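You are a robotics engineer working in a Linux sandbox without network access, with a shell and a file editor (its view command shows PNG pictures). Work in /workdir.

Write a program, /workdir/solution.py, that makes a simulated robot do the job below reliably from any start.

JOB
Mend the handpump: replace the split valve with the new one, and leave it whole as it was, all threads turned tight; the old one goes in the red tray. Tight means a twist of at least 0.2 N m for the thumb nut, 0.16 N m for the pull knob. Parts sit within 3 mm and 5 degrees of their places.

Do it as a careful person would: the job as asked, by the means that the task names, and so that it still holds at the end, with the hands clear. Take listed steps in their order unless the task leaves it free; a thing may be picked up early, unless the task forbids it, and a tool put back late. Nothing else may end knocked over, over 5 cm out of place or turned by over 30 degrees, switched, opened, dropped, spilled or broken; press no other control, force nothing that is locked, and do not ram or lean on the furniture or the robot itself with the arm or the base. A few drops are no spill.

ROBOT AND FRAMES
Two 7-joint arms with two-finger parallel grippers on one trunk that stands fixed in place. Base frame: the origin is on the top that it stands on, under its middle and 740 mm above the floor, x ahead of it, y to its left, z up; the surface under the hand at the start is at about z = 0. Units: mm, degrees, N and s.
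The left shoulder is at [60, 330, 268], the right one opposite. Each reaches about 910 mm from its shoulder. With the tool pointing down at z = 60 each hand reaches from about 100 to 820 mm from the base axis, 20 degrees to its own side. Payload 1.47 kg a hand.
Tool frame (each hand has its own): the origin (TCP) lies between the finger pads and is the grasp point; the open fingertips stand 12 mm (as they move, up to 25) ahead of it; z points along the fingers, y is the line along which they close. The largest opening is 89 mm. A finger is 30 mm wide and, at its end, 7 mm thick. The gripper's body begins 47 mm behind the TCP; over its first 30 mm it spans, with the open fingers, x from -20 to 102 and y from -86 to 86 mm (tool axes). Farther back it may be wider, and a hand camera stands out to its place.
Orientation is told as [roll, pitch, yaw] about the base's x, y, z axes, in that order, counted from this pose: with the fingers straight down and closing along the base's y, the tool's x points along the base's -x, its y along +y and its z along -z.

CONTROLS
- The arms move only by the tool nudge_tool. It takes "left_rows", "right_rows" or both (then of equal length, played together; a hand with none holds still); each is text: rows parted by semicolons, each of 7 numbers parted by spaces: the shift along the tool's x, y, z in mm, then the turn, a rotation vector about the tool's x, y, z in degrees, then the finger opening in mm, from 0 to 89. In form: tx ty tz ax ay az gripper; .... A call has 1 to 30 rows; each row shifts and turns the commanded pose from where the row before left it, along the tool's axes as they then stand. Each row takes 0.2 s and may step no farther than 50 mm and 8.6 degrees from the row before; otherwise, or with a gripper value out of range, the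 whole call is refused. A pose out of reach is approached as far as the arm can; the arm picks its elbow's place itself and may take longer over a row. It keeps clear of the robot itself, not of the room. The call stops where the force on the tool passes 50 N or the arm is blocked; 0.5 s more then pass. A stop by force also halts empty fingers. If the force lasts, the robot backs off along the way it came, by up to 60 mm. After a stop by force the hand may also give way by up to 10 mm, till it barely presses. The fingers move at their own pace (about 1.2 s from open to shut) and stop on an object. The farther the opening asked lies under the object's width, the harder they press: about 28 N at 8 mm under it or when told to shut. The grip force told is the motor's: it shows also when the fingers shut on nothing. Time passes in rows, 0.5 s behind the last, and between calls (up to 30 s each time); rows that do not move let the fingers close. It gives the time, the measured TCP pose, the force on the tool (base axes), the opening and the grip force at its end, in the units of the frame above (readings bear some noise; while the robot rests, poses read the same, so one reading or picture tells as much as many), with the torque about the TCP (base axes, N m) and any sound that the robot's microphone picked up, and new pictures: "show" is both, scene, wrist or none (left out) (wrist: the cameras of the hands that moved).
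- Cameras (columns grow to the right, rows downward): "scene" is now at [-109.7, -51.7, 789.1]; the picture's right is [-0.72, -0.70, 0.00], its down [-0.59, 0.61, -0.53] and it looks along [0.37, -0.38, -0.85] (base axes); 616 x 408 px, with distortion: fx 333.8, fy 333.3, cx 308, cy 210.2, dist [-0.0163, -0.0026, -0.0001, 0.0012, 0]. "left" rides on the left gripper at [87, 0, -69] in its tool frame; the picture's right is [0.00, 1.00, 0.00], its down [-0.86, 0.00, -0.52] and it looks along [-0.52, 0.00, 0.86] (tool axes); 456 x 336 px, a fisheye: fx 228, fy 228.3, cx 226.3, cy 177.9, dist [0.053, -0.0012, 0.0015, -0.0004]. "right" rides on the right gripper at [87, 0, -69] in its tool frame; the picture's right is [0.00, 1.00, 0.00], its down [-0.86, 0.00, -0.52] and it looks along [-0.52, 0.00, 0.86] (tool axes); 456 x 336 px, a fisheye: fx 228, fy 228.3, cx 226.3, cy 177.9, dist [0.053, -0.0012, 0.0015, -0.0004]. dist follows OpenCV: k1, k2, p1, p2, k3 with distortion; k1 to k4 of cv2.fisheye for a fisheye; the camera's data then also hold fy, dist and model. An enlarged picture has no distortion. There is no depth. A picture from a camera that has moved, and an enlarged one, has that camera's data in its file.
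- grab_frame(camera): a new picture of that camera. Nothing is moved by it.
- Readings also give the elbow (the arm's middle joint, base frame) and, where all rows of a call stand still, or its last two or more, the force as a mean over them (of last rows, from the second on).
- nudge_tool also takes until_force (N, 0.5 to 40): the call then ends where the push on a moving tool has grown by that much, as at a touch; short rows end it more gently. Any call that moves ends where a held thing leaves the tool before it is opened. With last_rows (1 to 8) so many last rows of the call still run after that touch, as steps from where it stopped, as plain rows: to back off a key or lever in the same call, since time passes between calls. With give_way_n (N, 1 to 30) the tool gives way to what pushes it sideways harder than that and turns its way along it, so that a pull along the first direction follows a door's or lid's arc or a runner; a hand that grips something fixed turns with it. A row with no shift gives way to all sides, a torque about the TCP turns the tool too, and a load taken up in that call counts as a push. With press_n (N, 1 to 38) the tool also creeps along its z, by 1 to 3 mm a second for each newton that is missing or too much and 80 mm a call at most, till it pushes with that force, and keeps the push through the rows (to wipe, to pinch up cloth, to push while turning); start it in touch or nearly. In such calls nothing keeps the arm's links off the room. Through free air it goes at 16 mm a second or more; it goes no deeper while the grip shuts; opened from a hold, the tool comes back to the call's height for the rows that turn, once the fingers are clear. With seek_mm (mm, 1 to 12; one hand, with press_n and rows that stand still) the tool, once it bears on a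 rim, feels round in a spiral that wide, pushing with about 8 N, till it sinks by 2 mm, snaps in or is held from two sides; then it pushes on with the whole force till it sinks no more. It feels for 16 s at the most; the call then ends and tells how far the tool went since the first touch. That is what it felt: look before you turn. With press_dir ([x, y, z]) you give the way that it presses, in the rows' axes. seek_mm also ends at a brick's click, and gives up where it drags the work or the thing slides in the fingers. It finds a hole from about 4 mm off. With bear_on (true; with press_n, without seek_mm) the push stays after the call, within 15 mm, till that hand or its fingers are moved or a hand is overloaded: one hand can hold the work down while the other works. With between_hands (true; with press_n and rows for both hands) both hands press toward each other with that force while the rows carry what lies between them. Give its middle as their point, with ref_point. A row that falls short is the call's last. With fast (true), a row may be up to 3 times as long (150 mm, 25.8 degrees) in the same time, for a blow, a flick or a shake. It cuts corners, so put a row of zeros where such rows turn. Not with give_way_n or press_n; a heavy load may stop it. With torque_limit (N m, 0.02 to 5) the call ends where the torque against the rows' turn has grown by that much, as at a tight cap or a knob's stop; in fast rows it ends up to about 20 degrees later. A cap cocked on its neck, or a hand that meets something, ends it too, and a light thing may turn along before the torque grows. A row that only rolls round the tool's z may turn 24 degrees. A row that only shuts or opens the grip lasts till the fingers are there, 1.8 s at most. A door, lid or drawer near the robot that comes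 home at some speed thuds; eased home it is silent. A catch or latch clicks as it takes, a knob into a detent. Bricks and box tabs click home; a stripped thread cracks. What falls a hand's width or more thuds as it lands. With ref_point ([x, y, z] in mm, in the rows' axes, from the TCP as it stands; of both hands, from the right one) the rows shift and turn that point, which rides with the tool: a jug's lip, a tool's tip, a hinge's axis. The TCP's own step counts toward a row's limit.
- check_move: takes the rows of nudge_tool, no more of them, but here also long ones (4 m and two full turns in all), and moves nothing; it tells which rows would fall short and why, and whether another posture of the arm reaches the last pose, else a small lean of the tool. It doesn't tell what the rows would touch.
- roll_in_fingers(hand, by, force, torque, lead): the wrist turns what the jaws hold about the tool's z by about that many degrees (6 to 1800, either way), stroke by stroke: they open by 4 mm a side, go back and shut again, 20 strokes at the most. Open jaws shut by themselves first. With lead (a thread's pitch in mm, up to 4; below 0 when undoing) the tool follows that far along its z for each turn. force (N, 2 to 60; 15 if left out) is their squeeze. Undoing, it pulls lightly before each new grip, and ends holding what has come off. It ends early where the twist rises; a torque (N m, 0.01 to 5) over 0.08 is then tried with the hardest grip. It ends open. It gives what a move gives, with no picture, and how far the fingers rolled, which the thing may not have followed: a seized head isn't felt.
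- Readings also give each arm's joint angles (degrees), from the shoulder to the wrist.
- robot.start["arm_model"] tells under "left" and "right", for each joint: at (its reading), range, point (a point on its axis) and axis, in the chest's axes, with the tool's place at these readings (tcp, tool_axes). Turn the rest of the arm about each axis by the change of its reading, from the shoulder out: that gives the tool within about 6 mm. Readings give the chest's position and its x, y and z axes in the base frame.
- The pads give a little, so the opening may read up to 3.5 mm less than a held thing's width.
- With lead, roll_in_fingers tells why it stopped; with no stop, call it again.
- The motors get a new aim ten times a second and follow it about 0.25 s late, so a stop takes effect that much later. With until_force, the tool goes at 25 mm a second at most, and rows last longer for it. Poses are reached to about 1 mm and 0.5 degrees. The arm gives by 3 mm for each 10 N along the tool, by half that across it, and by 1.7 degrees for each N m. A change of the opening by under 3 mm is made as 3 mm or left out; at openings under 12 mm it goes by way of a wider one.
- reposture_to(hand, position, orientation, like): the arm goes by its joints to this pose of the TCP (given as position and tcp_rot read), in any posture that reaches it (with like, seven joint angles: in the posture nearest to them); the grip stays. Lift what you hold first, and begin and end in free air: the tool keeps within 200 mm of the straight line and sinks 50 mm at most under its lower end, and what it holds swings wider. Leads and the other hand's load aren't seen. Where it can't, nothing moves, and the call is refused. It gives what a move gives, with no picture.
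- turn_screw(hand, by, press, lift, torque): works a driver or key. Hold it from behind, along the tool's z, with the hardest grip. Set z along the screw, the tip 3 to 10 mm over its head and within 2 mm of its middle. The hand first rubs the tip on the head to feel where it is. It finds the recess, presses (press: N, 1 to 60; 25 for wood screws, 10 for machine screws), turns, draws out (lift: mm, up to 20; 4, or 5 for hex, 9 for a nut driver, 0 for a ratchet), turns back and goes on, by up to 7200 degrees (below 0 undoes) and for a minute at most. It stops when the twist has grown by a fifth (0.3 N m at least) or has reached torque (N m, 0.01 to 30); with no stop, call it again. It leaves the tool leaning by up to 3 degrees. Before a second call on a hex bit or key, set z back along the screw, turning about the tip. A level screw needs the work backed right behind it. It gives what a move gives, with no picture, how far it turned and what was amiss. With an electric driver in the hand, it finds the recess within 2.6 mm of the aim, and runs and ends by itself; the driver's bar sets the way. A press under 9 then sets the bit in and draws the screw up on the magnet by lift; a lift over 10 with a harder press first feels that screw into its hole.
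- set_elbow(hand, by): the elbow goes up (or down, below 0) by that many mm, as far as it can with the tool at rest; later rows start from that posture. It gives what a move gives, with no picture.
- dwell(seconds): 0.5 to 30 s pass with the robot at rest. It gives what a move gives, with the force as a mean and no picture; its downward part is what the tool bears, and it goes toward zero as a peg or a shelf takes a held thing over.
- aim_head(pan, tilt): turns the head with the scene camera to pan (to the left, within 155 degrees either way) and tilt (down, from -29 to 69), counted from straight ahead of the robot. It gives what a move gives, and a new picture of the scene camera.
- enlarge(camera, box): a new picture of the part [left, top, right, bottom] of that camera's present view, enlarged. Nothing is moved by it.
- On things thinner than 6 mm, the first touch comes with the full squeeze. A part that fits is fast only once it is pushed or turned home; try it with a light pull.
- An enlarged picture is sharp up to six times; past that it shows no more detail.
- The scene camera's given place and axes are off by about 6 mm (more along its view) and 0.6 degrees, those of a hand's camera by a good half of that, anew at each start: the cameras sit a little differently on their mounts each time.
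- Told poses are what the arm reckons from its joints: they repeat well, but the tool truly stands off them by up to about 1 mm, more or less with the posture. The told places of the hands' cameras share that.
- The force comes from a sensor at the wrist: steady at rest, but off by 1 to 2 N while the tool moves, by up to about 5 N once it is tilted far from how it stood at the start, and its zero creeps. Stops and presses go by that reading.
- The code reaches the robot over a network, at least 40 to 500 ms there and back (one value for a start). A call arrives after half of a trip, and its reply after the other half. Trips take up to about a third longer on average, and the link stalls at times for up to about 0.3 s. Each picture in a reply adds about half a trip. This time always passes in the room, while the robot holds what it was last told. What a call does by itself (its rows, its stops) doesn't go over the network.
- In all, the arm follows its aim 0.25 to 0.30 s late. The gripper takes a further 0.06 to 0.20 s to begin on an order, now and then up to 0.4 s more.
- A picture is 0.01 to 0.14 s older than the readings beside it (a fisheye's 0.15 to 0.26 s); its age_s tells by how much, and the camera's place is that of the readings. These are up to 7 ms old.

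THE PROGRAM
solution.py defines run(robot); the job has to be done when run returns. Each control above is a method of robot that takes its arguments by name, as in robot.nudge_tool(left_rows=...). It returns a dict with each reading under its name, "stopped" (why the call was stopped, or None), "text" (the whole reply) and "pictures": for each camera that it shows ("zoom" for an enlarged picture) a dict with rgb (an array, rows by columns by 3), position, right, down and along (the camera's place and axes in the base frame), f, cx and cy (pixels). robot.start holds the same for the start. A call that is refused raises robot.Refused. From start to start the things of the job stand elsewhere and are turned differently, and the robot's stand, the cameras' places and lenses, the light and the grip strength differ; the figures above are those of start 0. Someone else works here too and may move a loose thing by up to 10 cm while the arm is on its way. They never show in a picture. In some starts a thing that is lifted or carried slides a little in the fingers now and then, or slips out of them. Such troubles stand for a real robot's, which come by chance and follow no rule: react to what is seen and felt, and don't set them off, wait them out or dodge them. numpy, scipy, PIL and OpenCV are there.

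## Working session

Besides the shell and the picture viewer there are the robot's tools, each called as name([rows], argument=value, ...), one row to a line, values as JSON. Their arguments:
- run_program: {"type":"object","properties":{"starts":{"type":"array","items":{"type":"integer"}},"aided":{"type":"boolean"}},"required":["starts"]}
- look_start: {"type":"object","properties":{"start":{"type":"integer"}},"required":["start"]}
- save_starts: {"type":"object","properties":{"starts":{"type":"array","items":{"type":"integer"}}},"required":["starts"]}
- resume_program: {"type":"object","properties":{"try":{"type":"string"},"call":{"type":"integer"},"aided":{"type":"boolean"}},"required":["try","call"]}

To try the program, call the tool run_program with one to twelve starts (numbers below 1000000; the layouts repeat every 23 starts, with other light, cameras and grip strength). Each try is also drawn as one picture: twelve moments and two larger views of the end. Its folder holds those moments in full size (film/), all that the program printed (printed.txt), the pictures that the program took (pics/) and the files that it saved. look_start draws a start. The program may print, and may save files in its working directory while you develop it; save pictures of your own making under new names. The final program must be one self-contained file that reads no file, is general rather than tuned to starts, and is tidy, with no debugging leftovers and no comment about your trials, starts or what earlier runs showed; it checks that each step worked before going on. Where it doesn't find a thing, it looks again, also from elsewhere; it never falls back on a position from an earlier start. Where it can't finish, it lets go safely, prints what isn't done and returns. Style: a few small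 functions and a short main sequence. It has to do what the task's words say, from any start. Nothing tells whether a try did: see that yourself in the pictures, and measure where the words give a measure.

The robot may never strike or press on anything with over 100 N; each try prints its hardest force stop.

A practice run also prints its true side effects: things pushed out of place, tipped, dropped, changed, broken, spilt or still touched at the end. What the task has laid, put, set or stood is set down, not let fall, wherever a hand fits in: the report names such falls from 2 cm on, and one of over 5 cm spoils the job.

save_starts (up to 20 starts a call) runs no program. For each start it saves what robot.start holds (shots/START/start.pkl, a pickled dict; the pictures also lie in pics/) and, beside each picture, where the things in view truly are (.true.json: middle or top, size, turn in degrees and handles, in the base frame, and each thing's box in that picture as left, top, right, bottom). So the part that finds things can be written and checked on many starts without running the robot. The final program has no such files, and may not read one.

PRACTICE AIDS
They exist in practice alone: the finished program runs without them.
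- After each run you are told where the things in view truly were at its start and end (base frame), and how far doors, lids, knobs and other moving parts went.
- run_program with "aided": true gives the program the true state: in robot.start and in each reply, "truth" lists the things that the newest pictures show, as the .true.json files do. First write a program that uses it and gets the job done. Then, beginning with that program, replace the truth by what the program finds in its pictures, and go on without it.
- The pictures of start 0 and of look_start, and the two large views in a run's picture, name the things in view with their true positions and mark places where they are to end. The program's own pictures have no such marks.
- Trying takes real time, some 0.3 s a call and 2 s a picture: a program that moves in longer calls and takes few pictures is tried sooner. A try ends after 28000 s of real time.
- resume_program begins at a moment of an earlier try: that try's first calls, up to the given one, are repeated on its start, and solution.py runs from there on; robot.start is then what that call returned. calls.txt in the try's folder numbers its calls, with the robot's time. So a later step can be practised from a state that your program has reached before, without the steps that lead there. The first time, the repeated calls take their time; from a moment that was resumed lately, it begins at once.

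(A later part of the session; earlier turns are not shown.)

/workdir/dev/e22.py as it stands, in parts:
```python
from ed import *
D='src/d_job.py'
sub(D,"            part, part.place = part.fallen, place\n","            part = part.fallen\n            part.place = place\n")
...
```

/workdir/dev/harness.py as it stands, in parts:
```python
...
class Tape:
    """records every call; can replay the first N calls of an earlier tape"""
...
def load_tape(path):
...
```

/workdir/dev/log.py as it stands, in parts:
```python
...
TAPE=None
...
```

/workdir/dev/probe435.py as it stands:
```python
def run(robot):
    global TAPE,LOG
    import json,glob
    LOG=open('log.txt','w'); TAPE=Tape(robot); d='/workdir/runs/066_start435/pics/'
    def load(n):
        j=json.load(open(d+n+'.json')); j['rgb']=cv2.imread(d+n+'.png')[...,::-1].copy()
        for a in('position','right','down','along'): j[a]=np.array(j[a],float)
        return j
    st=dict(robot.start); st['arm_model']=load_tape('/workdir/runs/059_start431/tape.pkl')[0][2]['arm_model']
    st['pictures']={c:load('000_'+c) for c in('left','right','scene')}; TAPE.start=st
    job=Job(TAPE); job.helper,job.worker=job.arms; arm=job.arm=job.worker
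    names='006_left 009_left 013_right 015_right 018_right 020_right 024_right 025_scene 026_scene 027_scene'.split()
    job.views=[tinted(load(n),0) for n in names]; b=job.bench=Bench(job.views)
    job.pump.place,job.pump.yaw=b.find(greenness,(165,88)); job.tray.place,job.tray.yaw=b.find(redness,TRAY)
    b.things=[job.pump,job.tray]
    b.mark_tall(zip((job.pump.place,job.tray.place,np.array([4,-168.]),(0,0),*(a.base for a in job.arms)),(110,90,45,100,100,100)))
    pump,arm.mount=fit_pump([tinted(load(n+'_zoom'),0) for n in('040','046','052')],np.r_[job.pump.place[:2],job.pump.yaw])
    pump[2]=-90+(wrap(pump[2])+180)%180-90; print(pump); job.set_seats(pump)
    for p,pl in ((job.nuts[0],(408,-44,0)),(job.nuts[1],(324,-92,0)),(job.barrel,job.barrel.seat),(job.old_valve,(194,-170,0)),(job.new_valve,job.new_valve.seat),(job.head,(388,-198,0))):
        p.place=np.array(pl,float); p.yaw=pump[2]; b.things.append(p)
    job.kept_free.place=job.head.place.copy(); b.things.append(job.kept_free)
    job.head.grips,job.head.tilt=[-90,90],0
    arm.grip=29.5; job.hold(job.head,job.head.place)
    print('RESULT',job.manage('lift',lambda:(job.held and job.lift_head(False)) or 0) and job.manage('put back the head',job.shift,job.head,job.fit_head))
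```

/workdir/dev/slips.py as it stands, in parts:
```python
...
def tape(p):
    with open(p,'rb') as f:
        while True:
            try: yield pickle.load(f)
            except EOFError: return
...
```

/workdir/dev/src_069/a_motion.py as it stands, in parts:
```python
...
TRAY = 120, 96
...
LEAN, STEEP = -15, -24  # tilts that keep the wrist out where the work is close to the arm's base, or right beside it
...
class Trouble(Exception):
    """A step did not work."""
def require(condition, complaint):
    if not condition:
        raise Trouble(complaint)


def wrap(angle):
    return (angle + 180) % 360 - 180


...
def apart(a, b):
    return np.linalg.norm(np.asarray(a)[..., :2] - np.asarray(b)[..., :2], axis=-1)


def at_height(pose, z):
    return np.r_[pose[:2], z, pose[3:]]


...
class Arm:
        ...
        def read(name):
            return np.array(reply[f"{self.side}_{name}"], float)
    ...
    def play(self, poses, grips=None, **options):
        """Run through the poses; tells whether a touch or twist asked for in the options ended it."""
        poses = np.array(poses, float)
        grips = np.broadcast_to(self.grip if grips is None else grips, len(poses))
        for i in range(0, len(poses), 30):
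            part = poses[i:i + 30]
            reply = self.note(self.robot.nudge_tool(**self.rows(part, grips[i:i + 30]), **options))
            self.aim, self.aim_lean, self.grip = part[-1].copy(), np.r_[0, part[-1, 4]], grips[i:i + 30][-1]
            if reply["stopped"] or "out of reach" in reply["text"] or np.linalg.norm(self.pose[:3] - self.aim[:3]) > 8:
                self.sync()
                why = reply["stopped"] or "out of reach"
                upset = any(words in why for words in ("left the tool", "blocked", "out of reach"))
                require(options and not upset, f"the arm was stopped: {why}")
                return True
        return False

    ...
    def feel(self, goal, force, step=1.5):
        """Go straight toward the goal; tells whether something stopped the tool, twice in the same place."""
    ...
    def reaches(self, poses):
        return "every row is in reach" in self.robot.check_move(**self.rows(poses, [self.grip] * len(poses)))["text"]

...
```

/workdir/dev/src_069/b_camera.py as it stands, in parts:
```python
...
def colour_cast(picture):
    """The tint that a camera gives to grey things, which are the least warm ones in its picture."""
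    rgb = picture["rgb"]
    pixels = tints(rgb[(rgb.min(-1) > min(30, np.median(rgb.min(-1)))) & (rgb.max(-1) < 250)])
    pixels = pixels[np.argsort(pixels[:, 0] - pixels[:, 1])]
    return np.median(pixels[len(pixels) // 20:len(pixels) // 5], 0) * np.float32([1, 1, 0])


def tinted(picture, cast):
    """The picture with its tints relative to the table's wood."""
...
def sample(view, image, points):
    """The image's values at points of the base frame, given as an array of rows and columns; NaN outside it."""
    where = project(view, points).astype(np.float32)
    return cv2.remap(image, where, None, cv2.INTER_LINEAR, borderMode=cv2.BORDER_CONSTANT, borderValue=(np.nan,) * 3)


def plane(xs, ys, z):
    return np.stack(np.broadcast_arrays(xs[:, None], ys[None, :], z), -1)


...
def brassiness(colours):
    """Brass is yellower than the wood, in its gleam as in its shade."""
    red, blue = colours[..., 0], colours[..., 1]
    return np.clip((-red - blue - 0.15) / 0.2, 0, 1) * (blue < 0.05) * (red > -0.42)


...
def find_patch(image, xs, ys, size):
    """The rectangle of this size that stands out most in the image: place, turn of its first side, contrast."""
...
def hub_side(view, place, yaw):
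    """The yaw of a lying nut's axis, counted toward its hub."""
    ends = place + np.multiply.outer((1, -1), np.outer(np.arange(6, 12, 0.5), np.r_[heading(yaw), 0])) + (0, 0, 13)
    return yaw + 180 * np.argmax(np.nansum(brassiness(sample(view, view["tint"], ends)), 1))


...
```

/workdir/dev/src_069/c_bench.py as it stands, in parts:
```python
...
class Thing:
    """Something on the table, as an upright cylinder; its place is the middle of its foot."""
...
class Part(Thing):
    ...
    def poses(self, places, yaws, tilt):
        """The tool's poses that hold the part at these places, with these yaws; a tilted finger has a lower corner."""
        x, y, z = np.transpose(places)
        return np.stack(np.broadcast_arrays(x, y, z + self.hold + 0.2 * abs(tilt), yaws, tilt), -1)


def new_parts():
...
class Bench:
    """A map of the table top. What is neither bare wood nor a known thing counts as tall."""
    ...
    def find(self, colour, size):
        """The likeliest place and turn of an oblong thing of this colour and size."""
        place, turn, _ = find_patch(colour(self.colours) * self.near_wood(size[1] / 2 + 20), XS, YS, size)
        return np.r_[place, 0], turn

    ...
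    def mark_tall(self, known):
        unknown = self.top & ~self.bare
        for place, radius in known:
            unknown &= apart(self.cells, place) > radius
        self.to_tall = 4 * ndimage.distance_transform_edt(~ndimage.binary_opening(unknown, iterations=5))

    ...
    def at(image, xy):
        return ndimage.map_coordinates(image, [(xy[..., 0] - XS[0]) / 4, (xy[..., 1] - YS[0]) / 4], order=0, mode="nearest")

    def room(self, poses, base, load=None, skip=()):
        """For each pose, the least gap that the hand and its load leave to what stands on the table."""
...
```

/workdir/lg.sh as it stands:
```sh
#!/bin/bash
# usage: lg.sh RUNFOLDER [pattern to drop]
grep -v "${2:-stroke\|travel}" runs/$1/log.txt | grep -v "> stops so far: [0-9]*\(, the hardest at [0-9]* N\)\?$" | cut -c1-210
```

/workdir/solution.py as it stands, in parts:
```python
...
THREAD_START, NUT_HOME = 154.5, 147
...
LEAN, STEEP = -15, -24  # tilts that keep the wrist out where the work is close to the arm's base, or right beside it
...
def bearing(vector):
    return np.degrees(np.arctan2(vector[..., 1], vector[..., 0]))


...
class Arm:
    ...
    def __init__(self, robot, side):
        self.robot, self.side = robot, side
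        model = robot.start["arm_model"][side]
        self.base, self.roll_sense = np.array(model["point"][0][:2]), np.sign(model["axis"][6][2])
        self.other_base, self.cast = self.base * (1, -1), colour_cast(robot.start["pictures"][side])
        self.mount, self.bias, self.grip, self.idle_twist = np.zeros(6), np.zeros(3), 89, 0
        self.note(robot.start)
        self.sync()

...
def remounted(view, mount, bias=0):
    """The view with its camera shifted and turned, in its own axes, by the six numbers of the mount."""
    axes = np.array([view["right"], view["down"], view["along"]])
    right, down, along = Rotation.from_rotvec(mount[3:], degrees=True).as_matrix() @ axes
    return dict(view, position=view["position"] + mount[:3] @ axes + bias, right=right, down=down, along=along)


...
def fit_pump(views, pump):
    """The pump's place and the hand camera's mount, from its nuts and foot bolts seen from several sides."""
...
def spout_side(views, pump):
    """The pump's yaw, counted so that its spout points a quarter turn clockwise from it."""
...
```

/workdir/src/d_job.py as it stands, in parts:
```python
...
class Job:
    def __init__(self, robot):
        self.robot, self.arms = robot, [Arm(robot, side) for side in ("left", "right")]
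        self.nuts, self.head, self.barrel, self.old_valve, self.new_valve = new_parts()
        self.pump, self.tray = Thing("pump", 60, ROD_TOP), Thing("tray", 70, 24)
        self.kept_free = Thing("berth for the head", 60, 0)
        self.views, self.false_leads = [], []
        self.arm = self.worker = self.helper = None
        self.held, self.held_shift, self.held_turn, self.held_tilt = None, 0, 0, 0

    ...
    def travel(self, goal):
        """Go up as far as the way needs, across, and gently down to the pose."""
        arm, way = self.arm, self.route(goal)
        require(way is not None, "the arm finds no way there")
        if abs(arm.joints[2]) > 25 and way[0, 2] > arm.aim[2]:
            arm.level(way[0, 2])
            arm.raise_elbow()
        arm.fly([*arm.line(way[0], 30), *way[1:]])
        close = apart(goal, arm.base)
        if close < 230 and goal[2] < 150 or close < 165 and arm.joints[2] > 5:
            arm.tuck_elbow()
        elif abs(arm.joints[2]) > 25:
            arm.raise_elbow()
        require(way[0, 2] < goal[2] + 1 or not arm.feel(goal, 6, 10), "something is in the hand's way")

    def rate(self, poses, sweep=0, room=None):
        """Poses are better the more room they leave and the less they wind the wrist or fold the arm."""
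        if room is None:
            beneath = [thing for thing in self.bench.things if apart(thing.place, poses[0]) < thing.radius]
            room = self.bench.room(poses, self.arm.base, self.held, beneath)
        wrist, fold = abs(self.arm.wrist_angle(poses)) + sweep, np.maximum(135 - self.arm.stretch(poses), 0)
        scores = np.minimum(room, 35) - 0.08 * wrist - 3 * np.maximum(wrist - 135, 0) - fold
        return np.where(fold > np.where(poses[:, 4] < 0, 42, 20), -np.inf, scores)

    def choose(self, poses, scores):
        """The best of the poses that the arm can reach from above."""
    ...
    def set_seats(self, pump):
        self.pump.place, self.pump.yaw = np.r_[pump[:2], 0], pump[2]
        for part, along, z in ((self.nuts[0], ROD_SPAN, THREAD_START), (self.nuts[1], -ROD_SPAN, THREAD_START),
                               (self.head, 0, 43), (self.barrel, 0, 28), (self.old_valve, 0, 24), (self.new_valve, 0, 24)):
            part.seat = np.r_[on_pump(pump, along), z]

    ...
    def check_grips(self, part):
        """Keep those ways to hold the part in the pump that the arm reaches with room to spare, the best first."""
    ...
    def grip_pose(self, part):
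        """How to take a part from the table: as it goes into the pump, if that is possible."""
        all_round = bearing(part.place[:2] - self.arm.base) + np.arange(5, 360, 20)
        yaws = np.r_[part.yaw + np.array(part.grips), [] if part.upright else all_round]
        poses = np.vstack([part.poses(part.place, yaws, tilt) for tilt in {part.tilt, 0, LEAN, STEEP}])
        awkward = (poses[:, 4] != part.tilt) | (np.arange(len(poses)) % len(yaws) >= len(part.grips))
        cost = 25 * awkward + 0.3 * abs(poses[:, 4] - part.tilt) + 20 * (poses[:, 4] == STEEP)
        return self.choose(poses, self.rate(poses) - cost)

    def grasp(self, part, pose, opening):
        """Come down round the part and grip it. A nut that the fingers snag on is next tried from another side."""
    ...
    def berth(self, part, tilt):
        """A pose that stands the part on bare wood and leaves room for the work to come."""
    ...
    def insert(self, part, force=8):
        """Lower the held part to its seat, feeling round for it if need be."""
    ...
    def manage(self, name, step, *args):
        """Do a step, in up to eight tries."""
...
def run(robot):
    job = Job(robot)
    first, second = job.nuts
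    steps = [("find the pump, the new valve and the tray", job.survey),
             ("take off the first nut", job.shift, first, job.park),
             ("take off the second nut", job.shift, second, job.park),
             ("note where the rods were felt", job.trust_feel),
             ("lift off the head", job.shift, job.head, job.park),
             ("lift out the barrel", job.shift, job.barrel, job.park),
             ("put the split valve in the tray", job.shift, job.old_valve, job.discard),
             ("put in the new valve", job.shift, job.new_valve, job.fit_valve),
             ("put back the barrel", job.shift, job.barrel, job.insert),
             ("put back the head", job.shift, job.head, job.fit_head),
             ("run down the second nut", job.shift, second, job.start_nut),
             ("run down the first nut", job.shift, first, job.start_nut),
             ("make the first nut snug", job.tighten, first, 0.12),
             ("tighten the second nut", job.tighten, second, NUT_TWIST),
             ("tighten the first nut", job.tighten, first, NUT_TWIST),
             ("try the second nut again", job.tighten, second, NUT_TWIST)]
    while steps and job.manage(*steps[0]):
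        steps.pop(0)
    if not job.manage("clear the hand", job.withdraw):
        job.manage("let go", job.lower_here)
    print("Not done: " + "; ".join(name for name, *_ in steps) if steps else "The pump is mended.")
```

```bash
cd /workdir; sed -n 170,312p runs/069_start445/calls.txt | awk '{printf "%s:%s:%s  ", $1,$2,$4} END{print ""}' | sed 's/nudge_tool/n/g;s/check_move/c/g'; cat dev/data.py | head -30; python3 - <<'E'
from PIL import Image
d='runs/069_start445/pics/'
names=['251_right','252_zoom','260_right','261_zoom','285_right','302_right']
W=Image.new('RGB',(456*3,336*2))
for i,n in enumerate(names):
    try:
        im=Image.open(d+n+'.png').convert('RGB'); im.thumbnail((456,336)); W.paste(im,(456*(i%3),336*(i//3)))
    except Exception as e: print(e)
W.save('view/m445.png')
E
```

```text
170:357.2:grab_frame  171:359.8:n  172:361.1:set_elbow  173:361.5:grab_frame  174:365.4:n  175:366.7:set_elbow  176:367.2:grab_frame  177:370.0:n  178:370.4:grab_frame  179:373.3:n  180:373.8:grab_frame  181:376.6:n  182:377.1:grab_frame  183:379.9:n  184:381.5:set_elbow  185:382.0:grab_frame  186:384.4:aim_head  187:387.4:aim_head  188:389.7:aim_head  189:394.9:n  190:396.6:set_elbow  191:397.1:c  192:397.5:c  193:404.5:n  194:406.5:n  195:407.8:set_elbow  196:416.3:n  197:417.8:n  198:419.4:n  199:420.9:n  200:422.4:n  201:424.0:n  202:425.6:n  203:427.2:n  204:428.8:n  205:429.3:c  206:429.7:c  207:432.1:n  208:433.4:set_elbow  209:434.8:n  210:436.1:set_elbow  211:446.2:n  212:446.8:grab_frame  213:447.4:enlarge  214:448.2:c  215:448.7:c  216:451.8:n  217:453.1:set_elbow  218:457.3:n  219:458.6:set_elbow  220:462.5:n  221:462.9:grab_frame  222:463.6:enlarge  223:464.4:c  224:466.1:n  225:466.5:c  226:468.5:n  227:469.8:set_elbow  228:476.8:n  229:479.4:n  230:480.8:set_elbow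  231:486.4:n  232:488.0:n  233:489.5:n  234:491.0:n  235:492.8:n  236:495.3:n  237:497.1:n  238:497.6:c  239:498.0:c  240:499.8:n  241:501.1:set_elbow  242:507.2:n  243:517.6:n  244:518.2:grab_frame  245:519.0:enlarge  246:519.7:c  247:520.2:c  248:523.4:n  249:523.8:grab_frame  250:524.5:enlarge  251:525.2:c  252:525.7:c  253:527.1:n  254:537.8:n  255:538.3:grab_frame  256:539.0:enlarge  257:539.7:c  258:540.2:c  259:546.2:n  260:546.6:grab_frame  261:547.2:enlarge  262:548.0:c  263:548.5:c  264:555.1:n  265:555.7:grab_frame  266:556.5:enlarge  267:558.5:n  268:561.6:n  269:567.0:n  270:568.6:set_elbow  271:569.1:grab_frame  272:571.7:n  273:573.0:set_elbow  274:573.5:grab_frame  275:577.1:n  276:578.6:set_elbow  277:579.1:grab_frame  278:581.9:n  279:582.4:grab_frame  280:585.0:n  281:585.5:grab_frame  282:588.1:n  283:588.7:grab_frame  284:591.7:n  285:593.7:set_elbow  286:594.1:grab_frame  287:596.5:aim_head  288:599.5:aim_head  289:601.8:aim_head  290:606.6:n  291:608.2:set_elbow  292:608.8:c  293:609.2:c  294:616.1:n  295:618.1:n  296:619.5:set_elbow  297:630.6:n  298:631.0:grab_frame  299:631.8:enlarge  300:632.6:c  301:633.0:c  302:636.1:n  303:637.4:set_elbow  304:638.8:n  305:640.1:set_elbow  306:650.2:n  307:650.7:grab_frame  308:651.4:enlarge  309:652.1:c  310:652.5:c  311:655.5:n  312:656.9:set_elbow  
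import glob,sys,os,re,pickle
import numpy as np,cv2
ns={}
def lib():
    src=''.join(open(f).read() for f in sorted(glob.glob('/workdir/src/*.py')))+open('/workdir/dev/harness.py').read()
    ns.clear(); exec(compile(src,'solution','exec'),ns); return ns
lib()
def survey(s):
    d=glob.glob(f'/workdir/runs/02[45]_start{s}')[0]
    T=ns['load_tape'](d+'/tape.pkl'); views=[];truth={}
    for n,k,r in T:
        if not isinstance(r,dict): continue
        for t in r.get('truth') or []:
            if 'centre' in t: truth[t['name']]=t
            else: truth.setdefault(t['name'],{**t,'centre':t['top']})
        for c,p in (r.get('pictures') or {}).items():
            p=dict(p,cam=k.get('camera',c),kind=c,reply=r)
            for a in('position','right','down','along'): p[a]=np.array(p[a],float)
            views.append(p)
    return views,truth
def surveys(only=None):
    L=pickle.load(open('/workdir/dev/layouts.pkl','rb'))
    for s,V in sorted(pickle.load(open('/workdir/dev/surveys.pkl','rb')).items()):
        if only and s not in only: continue
        yield s,[dict(p,rgb=cv2.imdecode(np.frombuffer(p['rgb'],np.uint8),1)) for p in V],L[s%23]
```

View /workdir/view/m445.png

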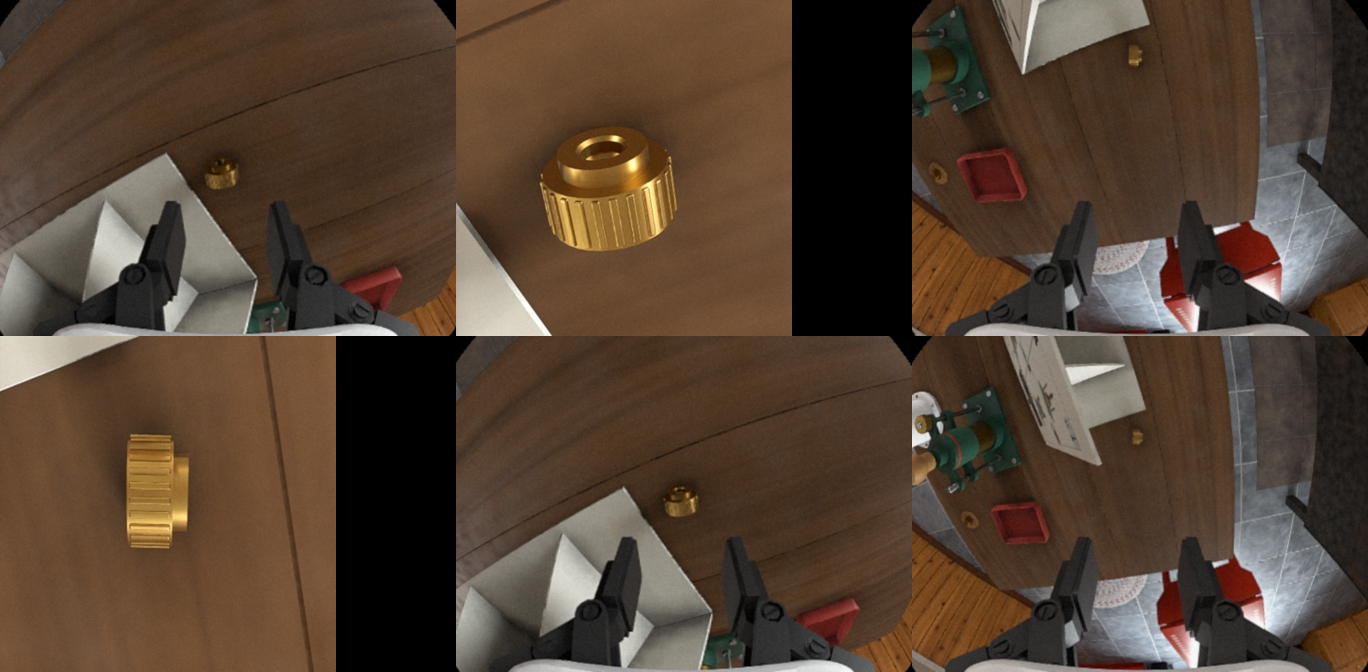

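```bash
cd /workdir; sed -n 135,172p runs/069_start445/calls.txt | awk '{printf "%s:%s:%s  ", $1,$2,$4} END{print ""}' | sed 's/nudge_tool/n/g;s/check_move/c/g'; cat dev/harness.py; cat > dev/off445.py <<'E'
import sys,json; sys.path.insert(0,'/workdir/dev')
from data import *
globals().update(ns)
d='/workdir/runs/069_start445/pics/'
def load(n):
    j=json.load(open(d+n+'.json')); j['rgb']=cv2.imread(d+n+'.png')[...,::-1].copy()
    for a in('position','right','down','along'): j[a]=np.array(j[a],float)
    return j
names='007_left 011_left 015_right 017_right 020_right 022_right 026_right 027_scene 028_scene 029_scene'.split()
cast={c:colour_cast(load('000_'+c)) for c in('left','right','scene')}
views=[tinted(load(n),cast[n[4:]]) for n in names]; b=Bench(views)
pump=Thing('pump',60,166); tray=Thing('tray',70,24)
pump.place,pump.yaw=b.find(greenness,(165,88)); tray.place,tray.yaw=b.find(redness,TRAY); b.things=[pump,tray]
b.mark_tall(zip((pump.place,tray.place,np.array([243,-522.]),(0,0),(60,330),(60,-330)),(110,90,45,100,100,100)))
nuts,*_=new_parts(); f=nuts[0].fallen; f.place=np.array([504,-143,0.])
v=tinted(load('261_zoom'),cast['right'])
thing=f; size=f.size
xs, ys = np.add.outer(thing.place[:2], np.arange(-50, 51) * max(size) / 30)
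pl,yaw,c=find_patch(np.nan_to_num(brassiness(sample(v, v["tint"], plane(xs, ys, 20)))),xs,ys,size); print(pl,yaw,c)
yaw=hub_side(v,np.r_[pl,0],yaw); print('yaw',yaw,'to_tall',b.at(b.to_tall,f.place[None]))
for g in(0,180):
    for t in(15,0,-15,-24):
        p=f.poses(f.place[None],yaw+g,t); print(g,t,b.room(p,np.array([60,-330.])))
im=np.dstack([b.to_tall==0,b.bare,b.top]).astype(np.uint8)*120
cv2.circle(im,(int((-143+800)/4),int((504+300)/4)),3,(255,255,255),-1)
cv2.imwrite('/workdir/view/tall445.png',cv2.resize(im[::-1,::-1],None,fx=2,fy=2,interpolation=0))
E
python3 dev/off445.py
```

```text
135:291.9:n  136:293.8:n  137:296.3:n  138:298.6:n  139:299.1:c  140:299.6:c  141:303.0:n  142:304.8:n  143:307.2:n  144:308.9:n  145:309.4:c  146:309.9:c  147:311.3:n  148:321.5:n  149:321.9:grab_frame  150:322.6:enlarge  151:323.3:c  152:323.8:c  153:326.9:n  154:327.4:grab_frame  155:328.1:enlarge  156:328.9:c  157:329.3:c  158:333.6:n  159:334.0:grab_frame  160:334.6:enlarge  161:335.4:c  162:335.9:c  163:342.8:n  164:343.2:grab_frame  165:343.9:enlarge  166:346.0:n  167:349.6:n  168:355.2:n  169:356.7:set_elbow  170:357.2:grab_frame  171:359.8:n  172:361.1:set_elbow  


# ==== development harness ====
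import pickle, time, os
class Tape:
    """records every call; can replay the first N calls of an earlier tape"""
    def __init__(s, robot, replay=None):
        s._r=robot; s.log=[]; s.old=[]; s.last_truth=[]; s.t=0
        s.Refused=getattr(robot,'Refused',Exception)
        if replay:
            path,n=replay
            s.old=load_tape(path); s.old=s.old if n is None else s.old[:n+1]
            s.start=s.old[0][2]
        else: s.start=dict(robot.start)
        s.f=open('tape.pkl','wb') if robot is not None else None
        s._keep('start',{},s.start)
    def _keep(s,name,k,r):
        s.log.append(name)
        if isinstance(r,dict):
            s.t=r.get('t',s.t)
            if r.get('truth') is not None: s.last_truth=r['truth']
        if s.f:
            if isinstance(r,dict) and r.get('pictures'):
                r=dict(r); r['pictures']={c:{**p,'rgb':cv2.imencode('.png',p['rgb'])[1].tobytes()} for c,p in r['pictures'].items()}
            pickle.dump((name,k,r),s.f); s.f.flush()
    def __getattr__(s,name):
        def call(**k):
            i=len(s.log)
            if i<len(s.old):
                n,k0,r=s.old[i]
                if n!=name: raise SystemError(f'replay differs at call {i}: {n} vs {name}')
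            else:
                if s._r is None: raise EOFError('tape ended')
                try: r=getattr(s._r,name)(**k)
                except s._r.Refused as e: r='refused:'+str(e)
            s._keep(name,k,r)
            if isinstance(r,str): raise s.Refused(r)
            return r
        return call
def load_tape(path):
    out=[]
    with open(path,'rb') as f:
        while True:
            try: n,k,r=pickle.load(f)
            except EOFError: return out
            if isinstance(r,dict) and r.get('pictures'):
                for p in r['pictures'].values(): p['rgb']=cv2.imdecode(np.frombuffer(p['rgb'],np.uint8),1)
            out.append((n,k,r))
[ 501.3741342  -140.35712152] 30 0.76958746
yaw 30 to_tall [20.]
0 15 [-55.]
0 0 [-55.]
0 -15 [-55.]
0 -24 [-55.]
180 15 [-55.]
180 0 [-55.]
180 -15 [-55.]
180 -24 [-55.]
```

```bash
cd /workdir; python3 - <<'E'
p='src/d_job.py'
s=open(p).read()
def sub(a,b):
    global s
    assert s.count(a)==1,a
    s=s.replace(a,b)
sub("self.views, self.false_leads = [], []","self.views, self.false_leads, self.blocked = [], [], []")
sub('''        require(way[0, 2] < goal[2] + 1 or not arm.feel(goal, 6, 10), "something is in the hand's way")
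''','''        if way[0, 2] > goal[2] + 1 and arm.feel(goal, 6, 10):
            self.blocked.append(at_height(goal, arm.pose[2]))
            raise Trouble("something is in the hand's way")
''')
sub('''        """Poses are better the more room they leave and the less they wind the wrist or fold the arm."""''',
'''        """Good poses leave room, do not wind the wrist or fold the arm, and are unlike those that met something."""''')
sub('''        scores = np.minimum(room, 35) - 0.08 * wrist - 3 * np.maximum(wrist - 135, 0) - fold
''','''        scores = np.minimum(room, 35) - 0.08 * wrist - 3 * np.maximum(wrist - 135, 0) - fold
        for stop in self.blocked:
            scores -= 150 * (apart(poses, stop) < 40) * (poses[:, 2] < stop[2] + 10) * (abs(wrap(poses[:, 3] - stop[3])) < 50)
''')
sub('''        yaws = np.r_[part.yaw + np.array(part.grips), [] if part.upright else all_round]
''','''        yaws = np.r_[part.yaw + np.array(part.grips), part.yaw + 180 if part.upright else all_round]
''')
sub('''        cost = 25 * awkward + 0.3 * abs(poses[:, 4] - part.tilt) + 20 * (poses[:, 4] == STEEP)
''','''        cost = 25 * awkward + 0.3 * abs(poses[:, 4] - part.tilt) + 20 * (poses[:, 4] == STEEP)
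        cost += 100 * (poses[:, 3] == yaws[-1]) * (len(yaws) == 2)
''')
open(p,'w').write(s)
E
grep -n "def grip_pose" -A11 src/d_job.py
```

```text
253:    def grip_pose(self, part):
254-        """How to take a part from the table: as it goes into the pump, if that is possible."""
255-        all_round = bearing(part.place[:2] - self.arm.base) + np.arange(5, 360, 20)
256-        yaws = np.r_[part.yaw + np.array(part.grips), part.yaw + 180 if part.upright else all_round]
257-        poses = np.vstack([part.poses(part.place, yaws, tilt) for tilt in {part.tilt, 0, LEAN, STEEP}])
258-        awkward = (poses[:, 4] != part.tilt) | (np.arange(len(poses)) % len(yaws) >= len(part.grips))
259-        cost = 25 * awkward + 0.3 * abs(poses[:, 4] - part.tilt) + 20 * (poses[:, 4] == STEEP)
260-        cost += 100 * (poses[:, 3] == yaws[-1]) * (len(yaws) == 2)
261-        return self.choose(poses, self.rate(poses) - cost)
262-
263-    def grasp(self, part, pose, opening):
264-        """Come down round the part and grip it. A nut that the fingers snag on is next tried from another side."""
```

```bash
cd /workdir; cmp solution.py dev/solution_069.py && echo "solution = 069"; python3 - <<'E'
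p='src/d_job.py'
s=open(p).read()
a=s.index('    def grip_pose'); b=s.index('    def grasp(')
s=s[:a]+'''    def grip_pose(self, part):
        """How to take a part from the table: as it goes into the pump if possible; a tipped one backward only at need."""
        all_round = bearing(part.place[:2] - self.arm.base) + np.arange(5, 360, 20)
        other_yaws, penalty = (part.yaw + 180, 100) if part.upright else (all_round, 0)
        yaws = np.r_[part.yaw + np.array(part.grips), other_yaws]
        poses = np.vstack([part.poses(part.place, yaws, tilt) for tilt in {part.tilt, 0, LEAN, STEEP}])
        odd, tilts = np.arange(len(poses)) % len(yaws) >= len(part.grips), poses[:, 4]
        cost = 25 * (odd | (tilts != part.tilt)) + penalty * odd + 0.3 * abs(tilts - part.tilt) + 20 * (tilts == STEEP)
        return self.choose(poses, self.rate(poses) - cost)

'''+s[b:]
open(p,'w').write(s)
E
diff dev/src_069/d_job.py src/d_job.py
cat > dev/probe445.py <<'E'
def run(robot):
    global TAPE,LOG
    import json,glob
    LOG=open('log.txt','w'); TAPE=Tape(robot); d='/workdir/runs/069_start445/pics/'
    def load(n):
        j=json.load(open(d+n+'.json')); j['rgb']=cv2.imread(d+n+'.png')[...,::-1].copy()
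        for a in('position','right','down','along'): j[a]=np.array(j[a],float)
        return j
    st=dict(robot.start); st['arm_model']=load_tape('/workdir/runs/059_start431/tape.pkl')[0][2]['arm_model']
    st['pictures']={c:load('000_'+c) for c in('left','right','scene')}; TAPE.start=st
    cast={c:colour_cast(p) for c,p in st['pictures'].items()}
    job=Job(TAPE); job.helper,job.worker=job.arms; arm=job.arm=job.worker
    names='007_left 011_left 015_right 017_right 020_right 022_right 026_right 027_scene 028_scene 029_scene'.split()
    job.views=[tinted(load(n),cast[n[4:]]) for n in names]; b=job.bench=Bench(job.views)
    job.pump.place,job.pump.yaw=b.find(greenness,(165,88)); job.tray.place,job.tray.yaw=b.find(redness,TRAY)
    job.new_valve.place=np.array([243,-522,0.]); b.things=[job.pump,job.tray,job.new_valve]
    b.mark_tall(zip((job.pump.place,job.tray.place,job.new_valve.place,(0,0),*(a.base for a in job.arms)),(110,90,45,100,100,100)))
    views=[tinted(load(n+'_zoom'),cast['right']) for n in('039','046','052')]
    pump,arm.mount=fit_pump(views,np.r_[job.pump.place[:2],job.pump.yaw])
    pump[2]=spout_side([remounted(v,arm.mount) for v in views],pump); print(pump); job.set_seats(pump)
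    arm.grip=45
    for part in (*job.nuts, job.head, job.barrel, job.old_valve, job.new_valve): job.check_grips(part)
    for part in (*job.nuts, job.head, job.barrel, job.old_valve):
        part.place = np.r_[part.seat[:2], NUT_HOME if part in job.nuts else part.seat[2]]
        part.yaw, part.untouched = pump[2], True
        b.things.append(part)
    job.kept_free.place=np.r_[job.berth(job.head,0)[:2],0]; b.things.append(job.kept_free)
    n=job.nuts[0]; n.untouched=False; n.place=np.r_[arm.pose[:2],0]
    print('RESULT',job.manage('first nut',job.shift,n,job.park))
E
./mk2.sh dev/log.py dev/probe445.py
```

```text
solution = 069
11c11
<         self.views, self.false_leads = [], []
---
>         self.views, self.false_leads, self.blocked = [], [], []
44c44,46
<         require(way[0, 2] < goal[2] + 1 or not arm.feel(goal, 6, 10), "something is in the hand's way")
---
>         if way[0, 2] > goal[2] + 1 and arm.feel(goal, 6, 10):
>             self.blocked.append(at_height(goal, arm.pose[2]))
>             raise Trouble("something is in the hand's way")
47c49
<         """Poses are better the more room they leave and the less they wind the wrist or fold the arm."""
---
>         """Good poses leave room, do not wind the wrist or fold the arm, and are unlike those that met something."""
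52a55,56
>         for stop in self.blocked:
>             scores -= 150 * (apart(poses, stop) < 40) * (poses[:, 2] < stop[2] + 10) * (abs(wrap(poses[:, 3] - stop[3])) < 50)
250c254
<         """How to take a part from the table: as it goes into the pump, if that is possible."""
---
>         """How to take a part from the table: as it goes into the pump if possible; a tipped one backward only at need."""
252c256,257
<         yaws = np.r_[part.yaw + np.array(part.grips), [] if part.upright else all_round]
---
>         other_yaws, penalty = (part.yaw + 180, 100) if part.upright else (all_round, 0)
>         yaws = np.r_[part.yaw + np.array(part.grips), other_yaws]
254,255c259,260
<         awkward = (poses[:, 4] != part.tilt) | (np.arange(len(poses)) % len(yaws) >= len(part.grips))
<         cost = 25 * awkward + 0.3 * abs(poses[:, 4] - part.tilt) + 20 * (poses[:, 4] == STEEP)
---
>         odd, tilts = np.arange(len(poses)) % len(yaws) >= len(part.grips), poses[:, 4]
>         cost = 25 * (odd | (tilts != part.tilt)) + penalty * odd + 0.3 * abs(tilts - part.tilt) + 20 * (tilts == STEEP)
```

resume_program(try="069_start445", call=148, aided=true)

```text
start 445: the program ran to its end; ended at 1509 s after 573 calls; force stops 0; side effects: none; picture: runs/070_start445/film.png
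truly, at the start (base frame, mm): new valve middle [243.0, -522.0, 10.0], turned -153.0 degrees; pump barrel middle [247.0, -276.0, 62.0], turned -45.0 degrees; pump plunger middle [247.0, -276.0, 115.0], turned -45.0 degrees; spout head middle [232.0, -291.0, 111.0], turned -45.0 degrees; red gasket middle [247.0, -276.0, 136.0], turned -45.0 degrees; guide plate middle [247.0, -276.0, 151.0], turned -45.0 degrees; thumb nut middle [211.0, -239.0, 155.0], turned -45.0 degrees; thumb nut middle [284.0, -313.0, 155.0], turned -45.0 degrees; pull knob middle [247.0, -276.0, 197.0], turned -45.0 degrees; red tray top [377.0, -441.0, 4.0], turned -143.0 degrees; leaflet middle [287.0, -42.0, 133.0], turned -41.0 degrees; red tray middle [377.0, -441.0, 12.0], turned -143.0 degrees
truly, at the end (base frame, mm): new valve middle [243.0, -522.0, 10.0], turned -153.0 degrees; pump barrel middle [248.0, -276.0, 62.0], turned -45.0 degrees; pump plunger middle [247.0, -276.0, 115.0], turned -45.0 degrees; spout head middle [232.0, -291.0, 111.0], turned -45.0 degrees; red gasket middle [248.0, -276.0, 136.0], turned -45.0 degrees; guide plate middle [248.0, -276.0, 151.0], turned -45.0 degrees; thumb nut middle [211.0, -239.0, 155.0], turned -45.0 degrees; thumb nut middle [624.0, -140.0, 8.0], turned -173.0 degrees; pull knob middle [247.0, -276.0, 197.0], turned -45.0 degrees; red tray top [377.0, -441.0, 4.0], turned -143.0 degrees; leaflet middle [269.0, -43.0, 133.0], turned -42.0 degrees; red tray middle [377.0, -441.0, 12.0], turned -143.0 degrees
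[ 248.28622877 -275.41785516  315.11312753]
first nut: something is in the hand's way
first nut: the arm was stopped: stopped in row 10 (right hand): the arm was blocked; the commanded pose is now the measured one
first nut: the first thumb nut is not seen
first nut: the first thumb nut is not seen
RESULT True
```

```bash
cd /workdir; cp dev/solution_069.py solution.py; ./lg.sh 070_start445 "stroke\|rings" | head -120
```

```text
 343.5 #26  travel [ 480.7 -326.   101.   180.5    0. ] J [ -5.   2.   6. 138.  -0.  40.   0.]
 343.5 #28 not seen first thumb nut [ 480.7 -326.     0. ]
 349.2 #31  travel [ 480.7 -326.   340.   180.5    0. ] J [ -5. -11.   5. 110.   1.  81.  -1.]
 349.2 #33 not seen first thumb nut [ 339.9 -180.9    0. ]
 355.7 #36  travel [ 480.7 -326.   340.   280.5    0. ] J [  4. -11.  -3. 111.  -1.  80. -99.]
 355.7 #38 not seen first thumb nut [ 355.3 -195.6    0. ]
 364.8 #41  travel [ 480.7 -326.   340.    80.5    0. ] J [-12. -12.  11. 110.   2.  81.  98.]
 419.4 #68 rest left [ 59.  689.8 429.  -89.9   0. ]
 419.4 #68 brass at [ 508.4 -144.4    0. ]
 448.2 #80   feel 101.0 6 True 175.4 F [-0.2 -0.3  1.3]
 448.2 #80 !! travel something is in the hand's way
 448.2 #80 not seen first thumb nut [ 508.4 -144.4    0. ]
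 469.6 #88  travel [ 508.4 -144.4   98.   142.5    0. ] J [  1.  14.  22. 123.  -8.  44.  66.]
 469.6 #90 not seen upside-down nut [ 508.4 -144.4    0. ]
 484.3 #95  travel [ 548.7 -207.7  260.   302.5    0. ] J [  -6.    6.   21.  105.   -2.   70. -106.]
 484.3 #97 patch fallen nut [ 503.9 -143.2    0. ] 30 [([211.0, -239.0, 155.0], -45.0, 0), ([504.0, -143.0, 12.0], -59.0, 90)]
 505.9 #104   feel 61.0 6 True 226.8 F [-0.3  0.2  1.5]
 505.9 #104 !! travel something is in the hand's way
 505.9 #104 !! pick_up something is in the hand's way
 505.9 #104 !! fetch something is in the hand's way
 505.9 #104 !! recover something is in the hand's way
 529.3 #111  travel [ 503.9 -143.2  101.   142.8    0. ] J [  5.  13.  19. 124.  -6.  44.  64.]
 529.3 #113 not seen first thumb nut [ 503.9 -143.2    0. ]
 537.4 #116  travel [ 503.9 -143.2  340.   202.8    0. ] J [ 4.  0. 19. 98. -0. 81. -0.]
 553.7 #122  travel [ 502.5 -144.7  101.   142.7    0. ] J [  6.  12.  17. 125.  -5.  43.  64.]
 553.7 #124 not seen first thumb nut [ 502.5 -144.7    0. ]
 564.6 #128  travel [ 503.9 -143.2  340.   302.8    0. ] J [   6.    0.   17.   98.   -0.   82. -100.]
 573.8 #133  travel [ 503.9 -143.2  340.   102.8    0. ] J [  8.   0.  15.  98.   0.  82. 100.]
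 626.8 #160 rest left [ 60.7 689.7 429.8 -90.2   0. ]
 626.8 #160 brass at [ 509.3 -144.3    0. ]
 649.4 #166  travel [ 509.3 -144.3  101.   142.5    0. ] J [-10.  16.  33. 123. -12.  45.  68.]
 649.4 #168 not seen first thumb nut [ 509.3 -144.3    0. ]
 669.0 #175  travel [ 509.3 -144.3   98.   142.5    0. ] J [-10.  16.  33. 123. -12.  44.  69.]
 669.0 #177 not seen upside-down nut [ 509.3 -144.3    0. ]
 686.7 #184  travel [ 549.5 -207.6  260.   302.5    0. ] J [ -17.    7.   32.  105.   -4.   70. -105.]
 686.7 #186 patch fallen nut [ 504. -143.    0.] 30 [([211.0, -239.0, 155.0], -45.0, 0), ([504.0, -143.0, 12.0], -59.0, 90)]
 711.2 #194  travel [ 504. -143.   61.  210.  -15.] J [ -4.  30.  31. 108. -18.  62.   6.]
 716.4 #197    > the right wrist leant on something, up to 16 N / stopped in row 10 (right hand): the arm was blocked; the commanded pose is now the measured one
 716.4 #197 !! feel the arm was stopped: stopped in row 10 (right hand): the arm was blocked; the commanded pose is now the measured one
 716.4 #197 !! pick_up the arm was stopped: stopped in row 10 (right hand): the arm was blocked; the commanded pose is now the measured one
 716.4 #197 !! fetch the arm was stopped: stopped in row 10 (right hand): the arm was blocked; the commanded pose is now the measured one
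 716.4 #197 !! recover the arm was stopped: stopped in row 10 (right hand): the arm was blocked; the commanded pose is now the measured one
 743.2 #207  travel [ 504.  -143.   101.   142.8    0. ] J [ -5.  14.  29. 124. -10.  44.  67.]
 743.2 #209 not seen first thumb nut [ 504. -143.    0.]
 754.4 #215  travel [ 504.  -143.   340.   202.8    0. ] J [-5.  1. 28. 98. -0. 82.  0.]
 772.1 #222  travel [ 505.6 -142.2  101.   142.9    0. ] J [ -5.  14.  29. 124. -10.  44.  67.]
 772.1 #224 not seen first thumb nut [ 505.6 -142.2    0. ]
 785.7 #230  travel [ 504.  -143.   340.   302.8    0. ] J [  -5.    0.   28.   98.   -0.   81. -100.]
 797.3 #237  travel [ 504.  -143.   340.   102.8    0. ] J [ -1.   1.  24.  98.  -0.  82. 100.]
 850.8 #264 rest left [ 61.1 691.  428.7 -90.1   0. ]
 850.8 #264 brass at [ 508.8 -144.3    0. ]
 873.4 #270  travel [ 508.8 -144.3  101.   142.5    0. ] J [ -4.  15.  27. 123. -10.  44.  67.]
 873.4 #272 not seen first thumb nut [ 508.8 -144.3    0. ]
 892.8 #279  travel [ 508.8 -144.3   98.   142.5    0. ] J [ -2.  15.  25. 123.  -9.  44.  66.]
 892.8 #281 not seen upside-down nut [ 508.8 -144.3    0. ]
 907.8 #286  travel [ 549.  -207.6  260.   302.5    0. ] J [  -8.    6.   24.  105.   -2.   69. -107.]
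 907.8 #288 patch fallen nut [ 504. -143.    0.] 30 [([211.0, -239.0, 155.0], -45.0, 0), ([504.0, -143.0, 12.0], -59.0, 90)]
 930.0 #294  travel [ 504. -143.   61.  210.  -15.] J [  0.  29.  26. 109. -15.  61.   4.]
 936.8 #298    > the right wrist leant on something, up to 15 N
 938.8 #299    > the right wrist leant on something, up to 14 N
 941.0 #300    > the right wrist leant on something, up to 8 N
 941.0 #300 took fallen nut [ 504.7 -142.7   45.3 -149.9  -15. ] w 23.7 shift 1.77 F [-0.1 -0.3  0.1]
 959.7 #304  travel [ 624.  -128.    68.2  270.    51. ] J [ -17.   41.   27.  102.   48.   48. -122.]
 968.4 #306   feel 16.2 3 True 27.4 F [-0.9 -1.4  1.1]
 973.0 #308 stood up [ 624.  -128.    38.2  270.    51. ]
 973.0 #308 fetched first thumb nut [ 508.8 -144.3    0. ]
 983.5 #314  travel [ 624.1 -130.8  101.   199.4    0. ] J [20. 32. -1. 94.  1. 54. -1.]
 983.5 #316 not seen first thumb nut [ 624.1 -130.8    0. ]
 989.1 #319  travel [ 624.1 -130.8  340.   199.4    0. ] J [20. 27. -0. 62.  0. 91. -0.]
1003.8 #325  travel [ 627.6 -116.2  101.   200.6    0. ] J [20. 34.  0. 92. -0. 55.  1.]
1003.8 #327 not seen first thumb nut [ 627.6 -116.2    0. ]
1012.1 #330  travel [ 624.1 -130.8  340.   299.4    0. ] J [  9.  28.  16.  62.  -7.  91. -96.]
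1021.2 #335  travel [ 624.1 -130.8  340.    99.4    0. ] J [ 29.  28. -15.  62.   7.  91.  96.]
1021.2 #337 !! recover the first thumb nut is not seen
1040.3 #342  travel [ 624.1 -130.8  101.   199.4    0. ] J [19. 32.  0. 94. -0. 54.  0.]
1040.3 #344 not seen first thumb nut [ 624.1 -130.8    0. ]
1045.9 #347  travel [ 624.1 -130.8  340.   199.4    0. ] J [19. 27.  1. 62. -0. 91.  0.]
1060.5 #353  travel [ 627.6 -116.1  101.   200.6    0. ] J [21. 34. -1. 92.  0. 55. -0.]
1060.5 #355 not seen first thumb nut [ 627.6 -116.1    0. ]
1069.0 #358  travel [ 624.1 -130.8  340.   299.4    0. ] J [ 10.  28.  14.  62.  -7.  91. -96.]
1078.2 #363  travel [ 624.1 -130.8  340.    99.4    0. ] J [ 28.  28. -13.  62.   6.  91.  97.]
1131.8 #390 rest left [ 59.9 689.7 429.4 -90.    0. ]
1131.8 #390 brass at [ 627.6 -118.5    0. ]
1154.4 #395  travel [ 627.6 -118.5  101.   200.4    0. ] J [18. 34.  2. 91. -1. 55.  0.]
1154.4 #397 not seen first thumb nut [ 627.6 -118.5    0. ]
1159.9 #401  travel [ 627.6 -118.5   98.   200.4    0. ] J [18. 34.  2. 92. -1. 54.  0.]
1159.9 #403 locate upside-down nut [ 626.2 -116.8    0. ] err [1.17 0.19] yaw 0 76.0 tilt 180
1170.7 #408  travel [ 626.2 -116.8   61.   140.   -15. ] J [19. 43. -3. 82. 17. 64. 48.]
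1183.1 #415 took upside-down nut [ 625.8 -116.5   45.8  140.   -15. ] w 23.7 shift -0.2 F [-0.1 -0.2 -0.3]
1198.9 #420  travel [ 624.  -116.    71.2  270.    66. ] J [ -18.   47.   24.   99.   62.   59. -135.]
1214.9 #426   feel 19.2 3 True 23.8 F [-0.3 -1.1  1. ]
1219.2 #428 stood up [ 624.  -116.    41.2  270.    66. ]
1219.2 #428 fetched first thumb nut [ 627.6 -118.5    0. ]
1228.5 #432  travel [ 624.7 -116.   101.   200.8    0. ] J [23. 34. -3. 92.  2. 55. -1.]
1228.5 #434 not seen first thumb nut [ 624.7 -116.     0. ]
1234.1 #437  travel [ 624.7 -116.   340.   200.8    0. ] J [22. 29. -2. 59.  1. 92. -0.]
1248.5 #443  travel [626.5 -92.6 101.  202.7   0. ] J [25. 35. -3. 89.  2. 56. -1.]
1248.5 #445 not seen first thumb nut [626.5 -92.6   0. ]
1256.8 #448  travel [ 624.7 -116.   340.   300.8    0. ] J [ 13.  30.  13.  59.  -6.  92. -97.]
1265.8 #453  travel [ 624.7 -116.   340.   100.8    0. ] J [ 30.  30. -15.  59.   7.  92.  96.]
1265.8 #455 !! recover the first thumb nut is not seen
1285.0 #460  travel [ 624.7 -116.   101.   200.8    0. ] J [23. 33. -2. 92.  2. 54. -1.]
1285.0 #462 not seen first thumb nut [ 624.7 -116.     0. ]
1290.5 #465  travel [ 624.7 -116.   340.   200.8    0. ] J [22. 29. -2. 59.  1. 92. -0.]
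1305.2 #471  travel [630.3 -94.4 101.  202.4   0. ] J [25. 36. -3. 88.  2. 56. -1.]
1305.2 #473 not seen first thumb nut [630.3 -94.4   0. ]
1313.6 #476  travel [ 624.7 -116.   340.   300.8    0. ] J [ 13.  30.  13.  59.  -6.  92. -97.]
1322.8 #481  travel [ 624.7 -116.   340.   100.8    0. ] J [ 30.  30. -15.  58.   8.  93.  96.]
1376.7 #508 rest left [ 61.5 690.1 430.2 -90.2   0. ]
1376.7 #508 brass at [630.6 -90.6   0. ]
1399.4 #513  travel [630.6 -90.6 101.  202.8   0. ] J [ 11.  37.  15.  87. -11.  57.   7.]
1399.4 #515 not seen first thumb nut [630.6 -90.6   0. ]
1403.7 #518  travel [630.6 -90.6 148.  202.8   0. ] J [ 11.  34.  16.  84. -10.  63.   6.]
1403.7 #520 not seen upside-down nut [630.6 -90.6   0. ]
1410.3 #523  travel [ 621.1 -165.   260.   262.8    0. ] J [ -2.  23.  24.  83. -10.  75. -60.]
1410.3 #525 patch fallen nut [625.  -93.6   0. ] 90 [([211.0, -239.0, 155.0], -45.0, 0), ([624.0, -95.0, 12.0], 180.0, 90)]
1425.9 #530  travel [625.  -93.6  61.  270.  -15. ] J [ 12.  46.  21.  80. -31.  67. -47.]
1438.6 #537 took fallen nut [625.  -92.8  45.9 -90.1 -15. ] w 23.7 shift 0.19 F [-0.5  0.  -0.1]
1449.8 #542  travel [ 624.  -116.    68.2  270.    51. ] J [ -16.   41.   27.  102.   49.   47. -122.]
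1458.6 #544   feel 16.2 3 True 27.3 F [-0.1 -0.4  1.6]
```

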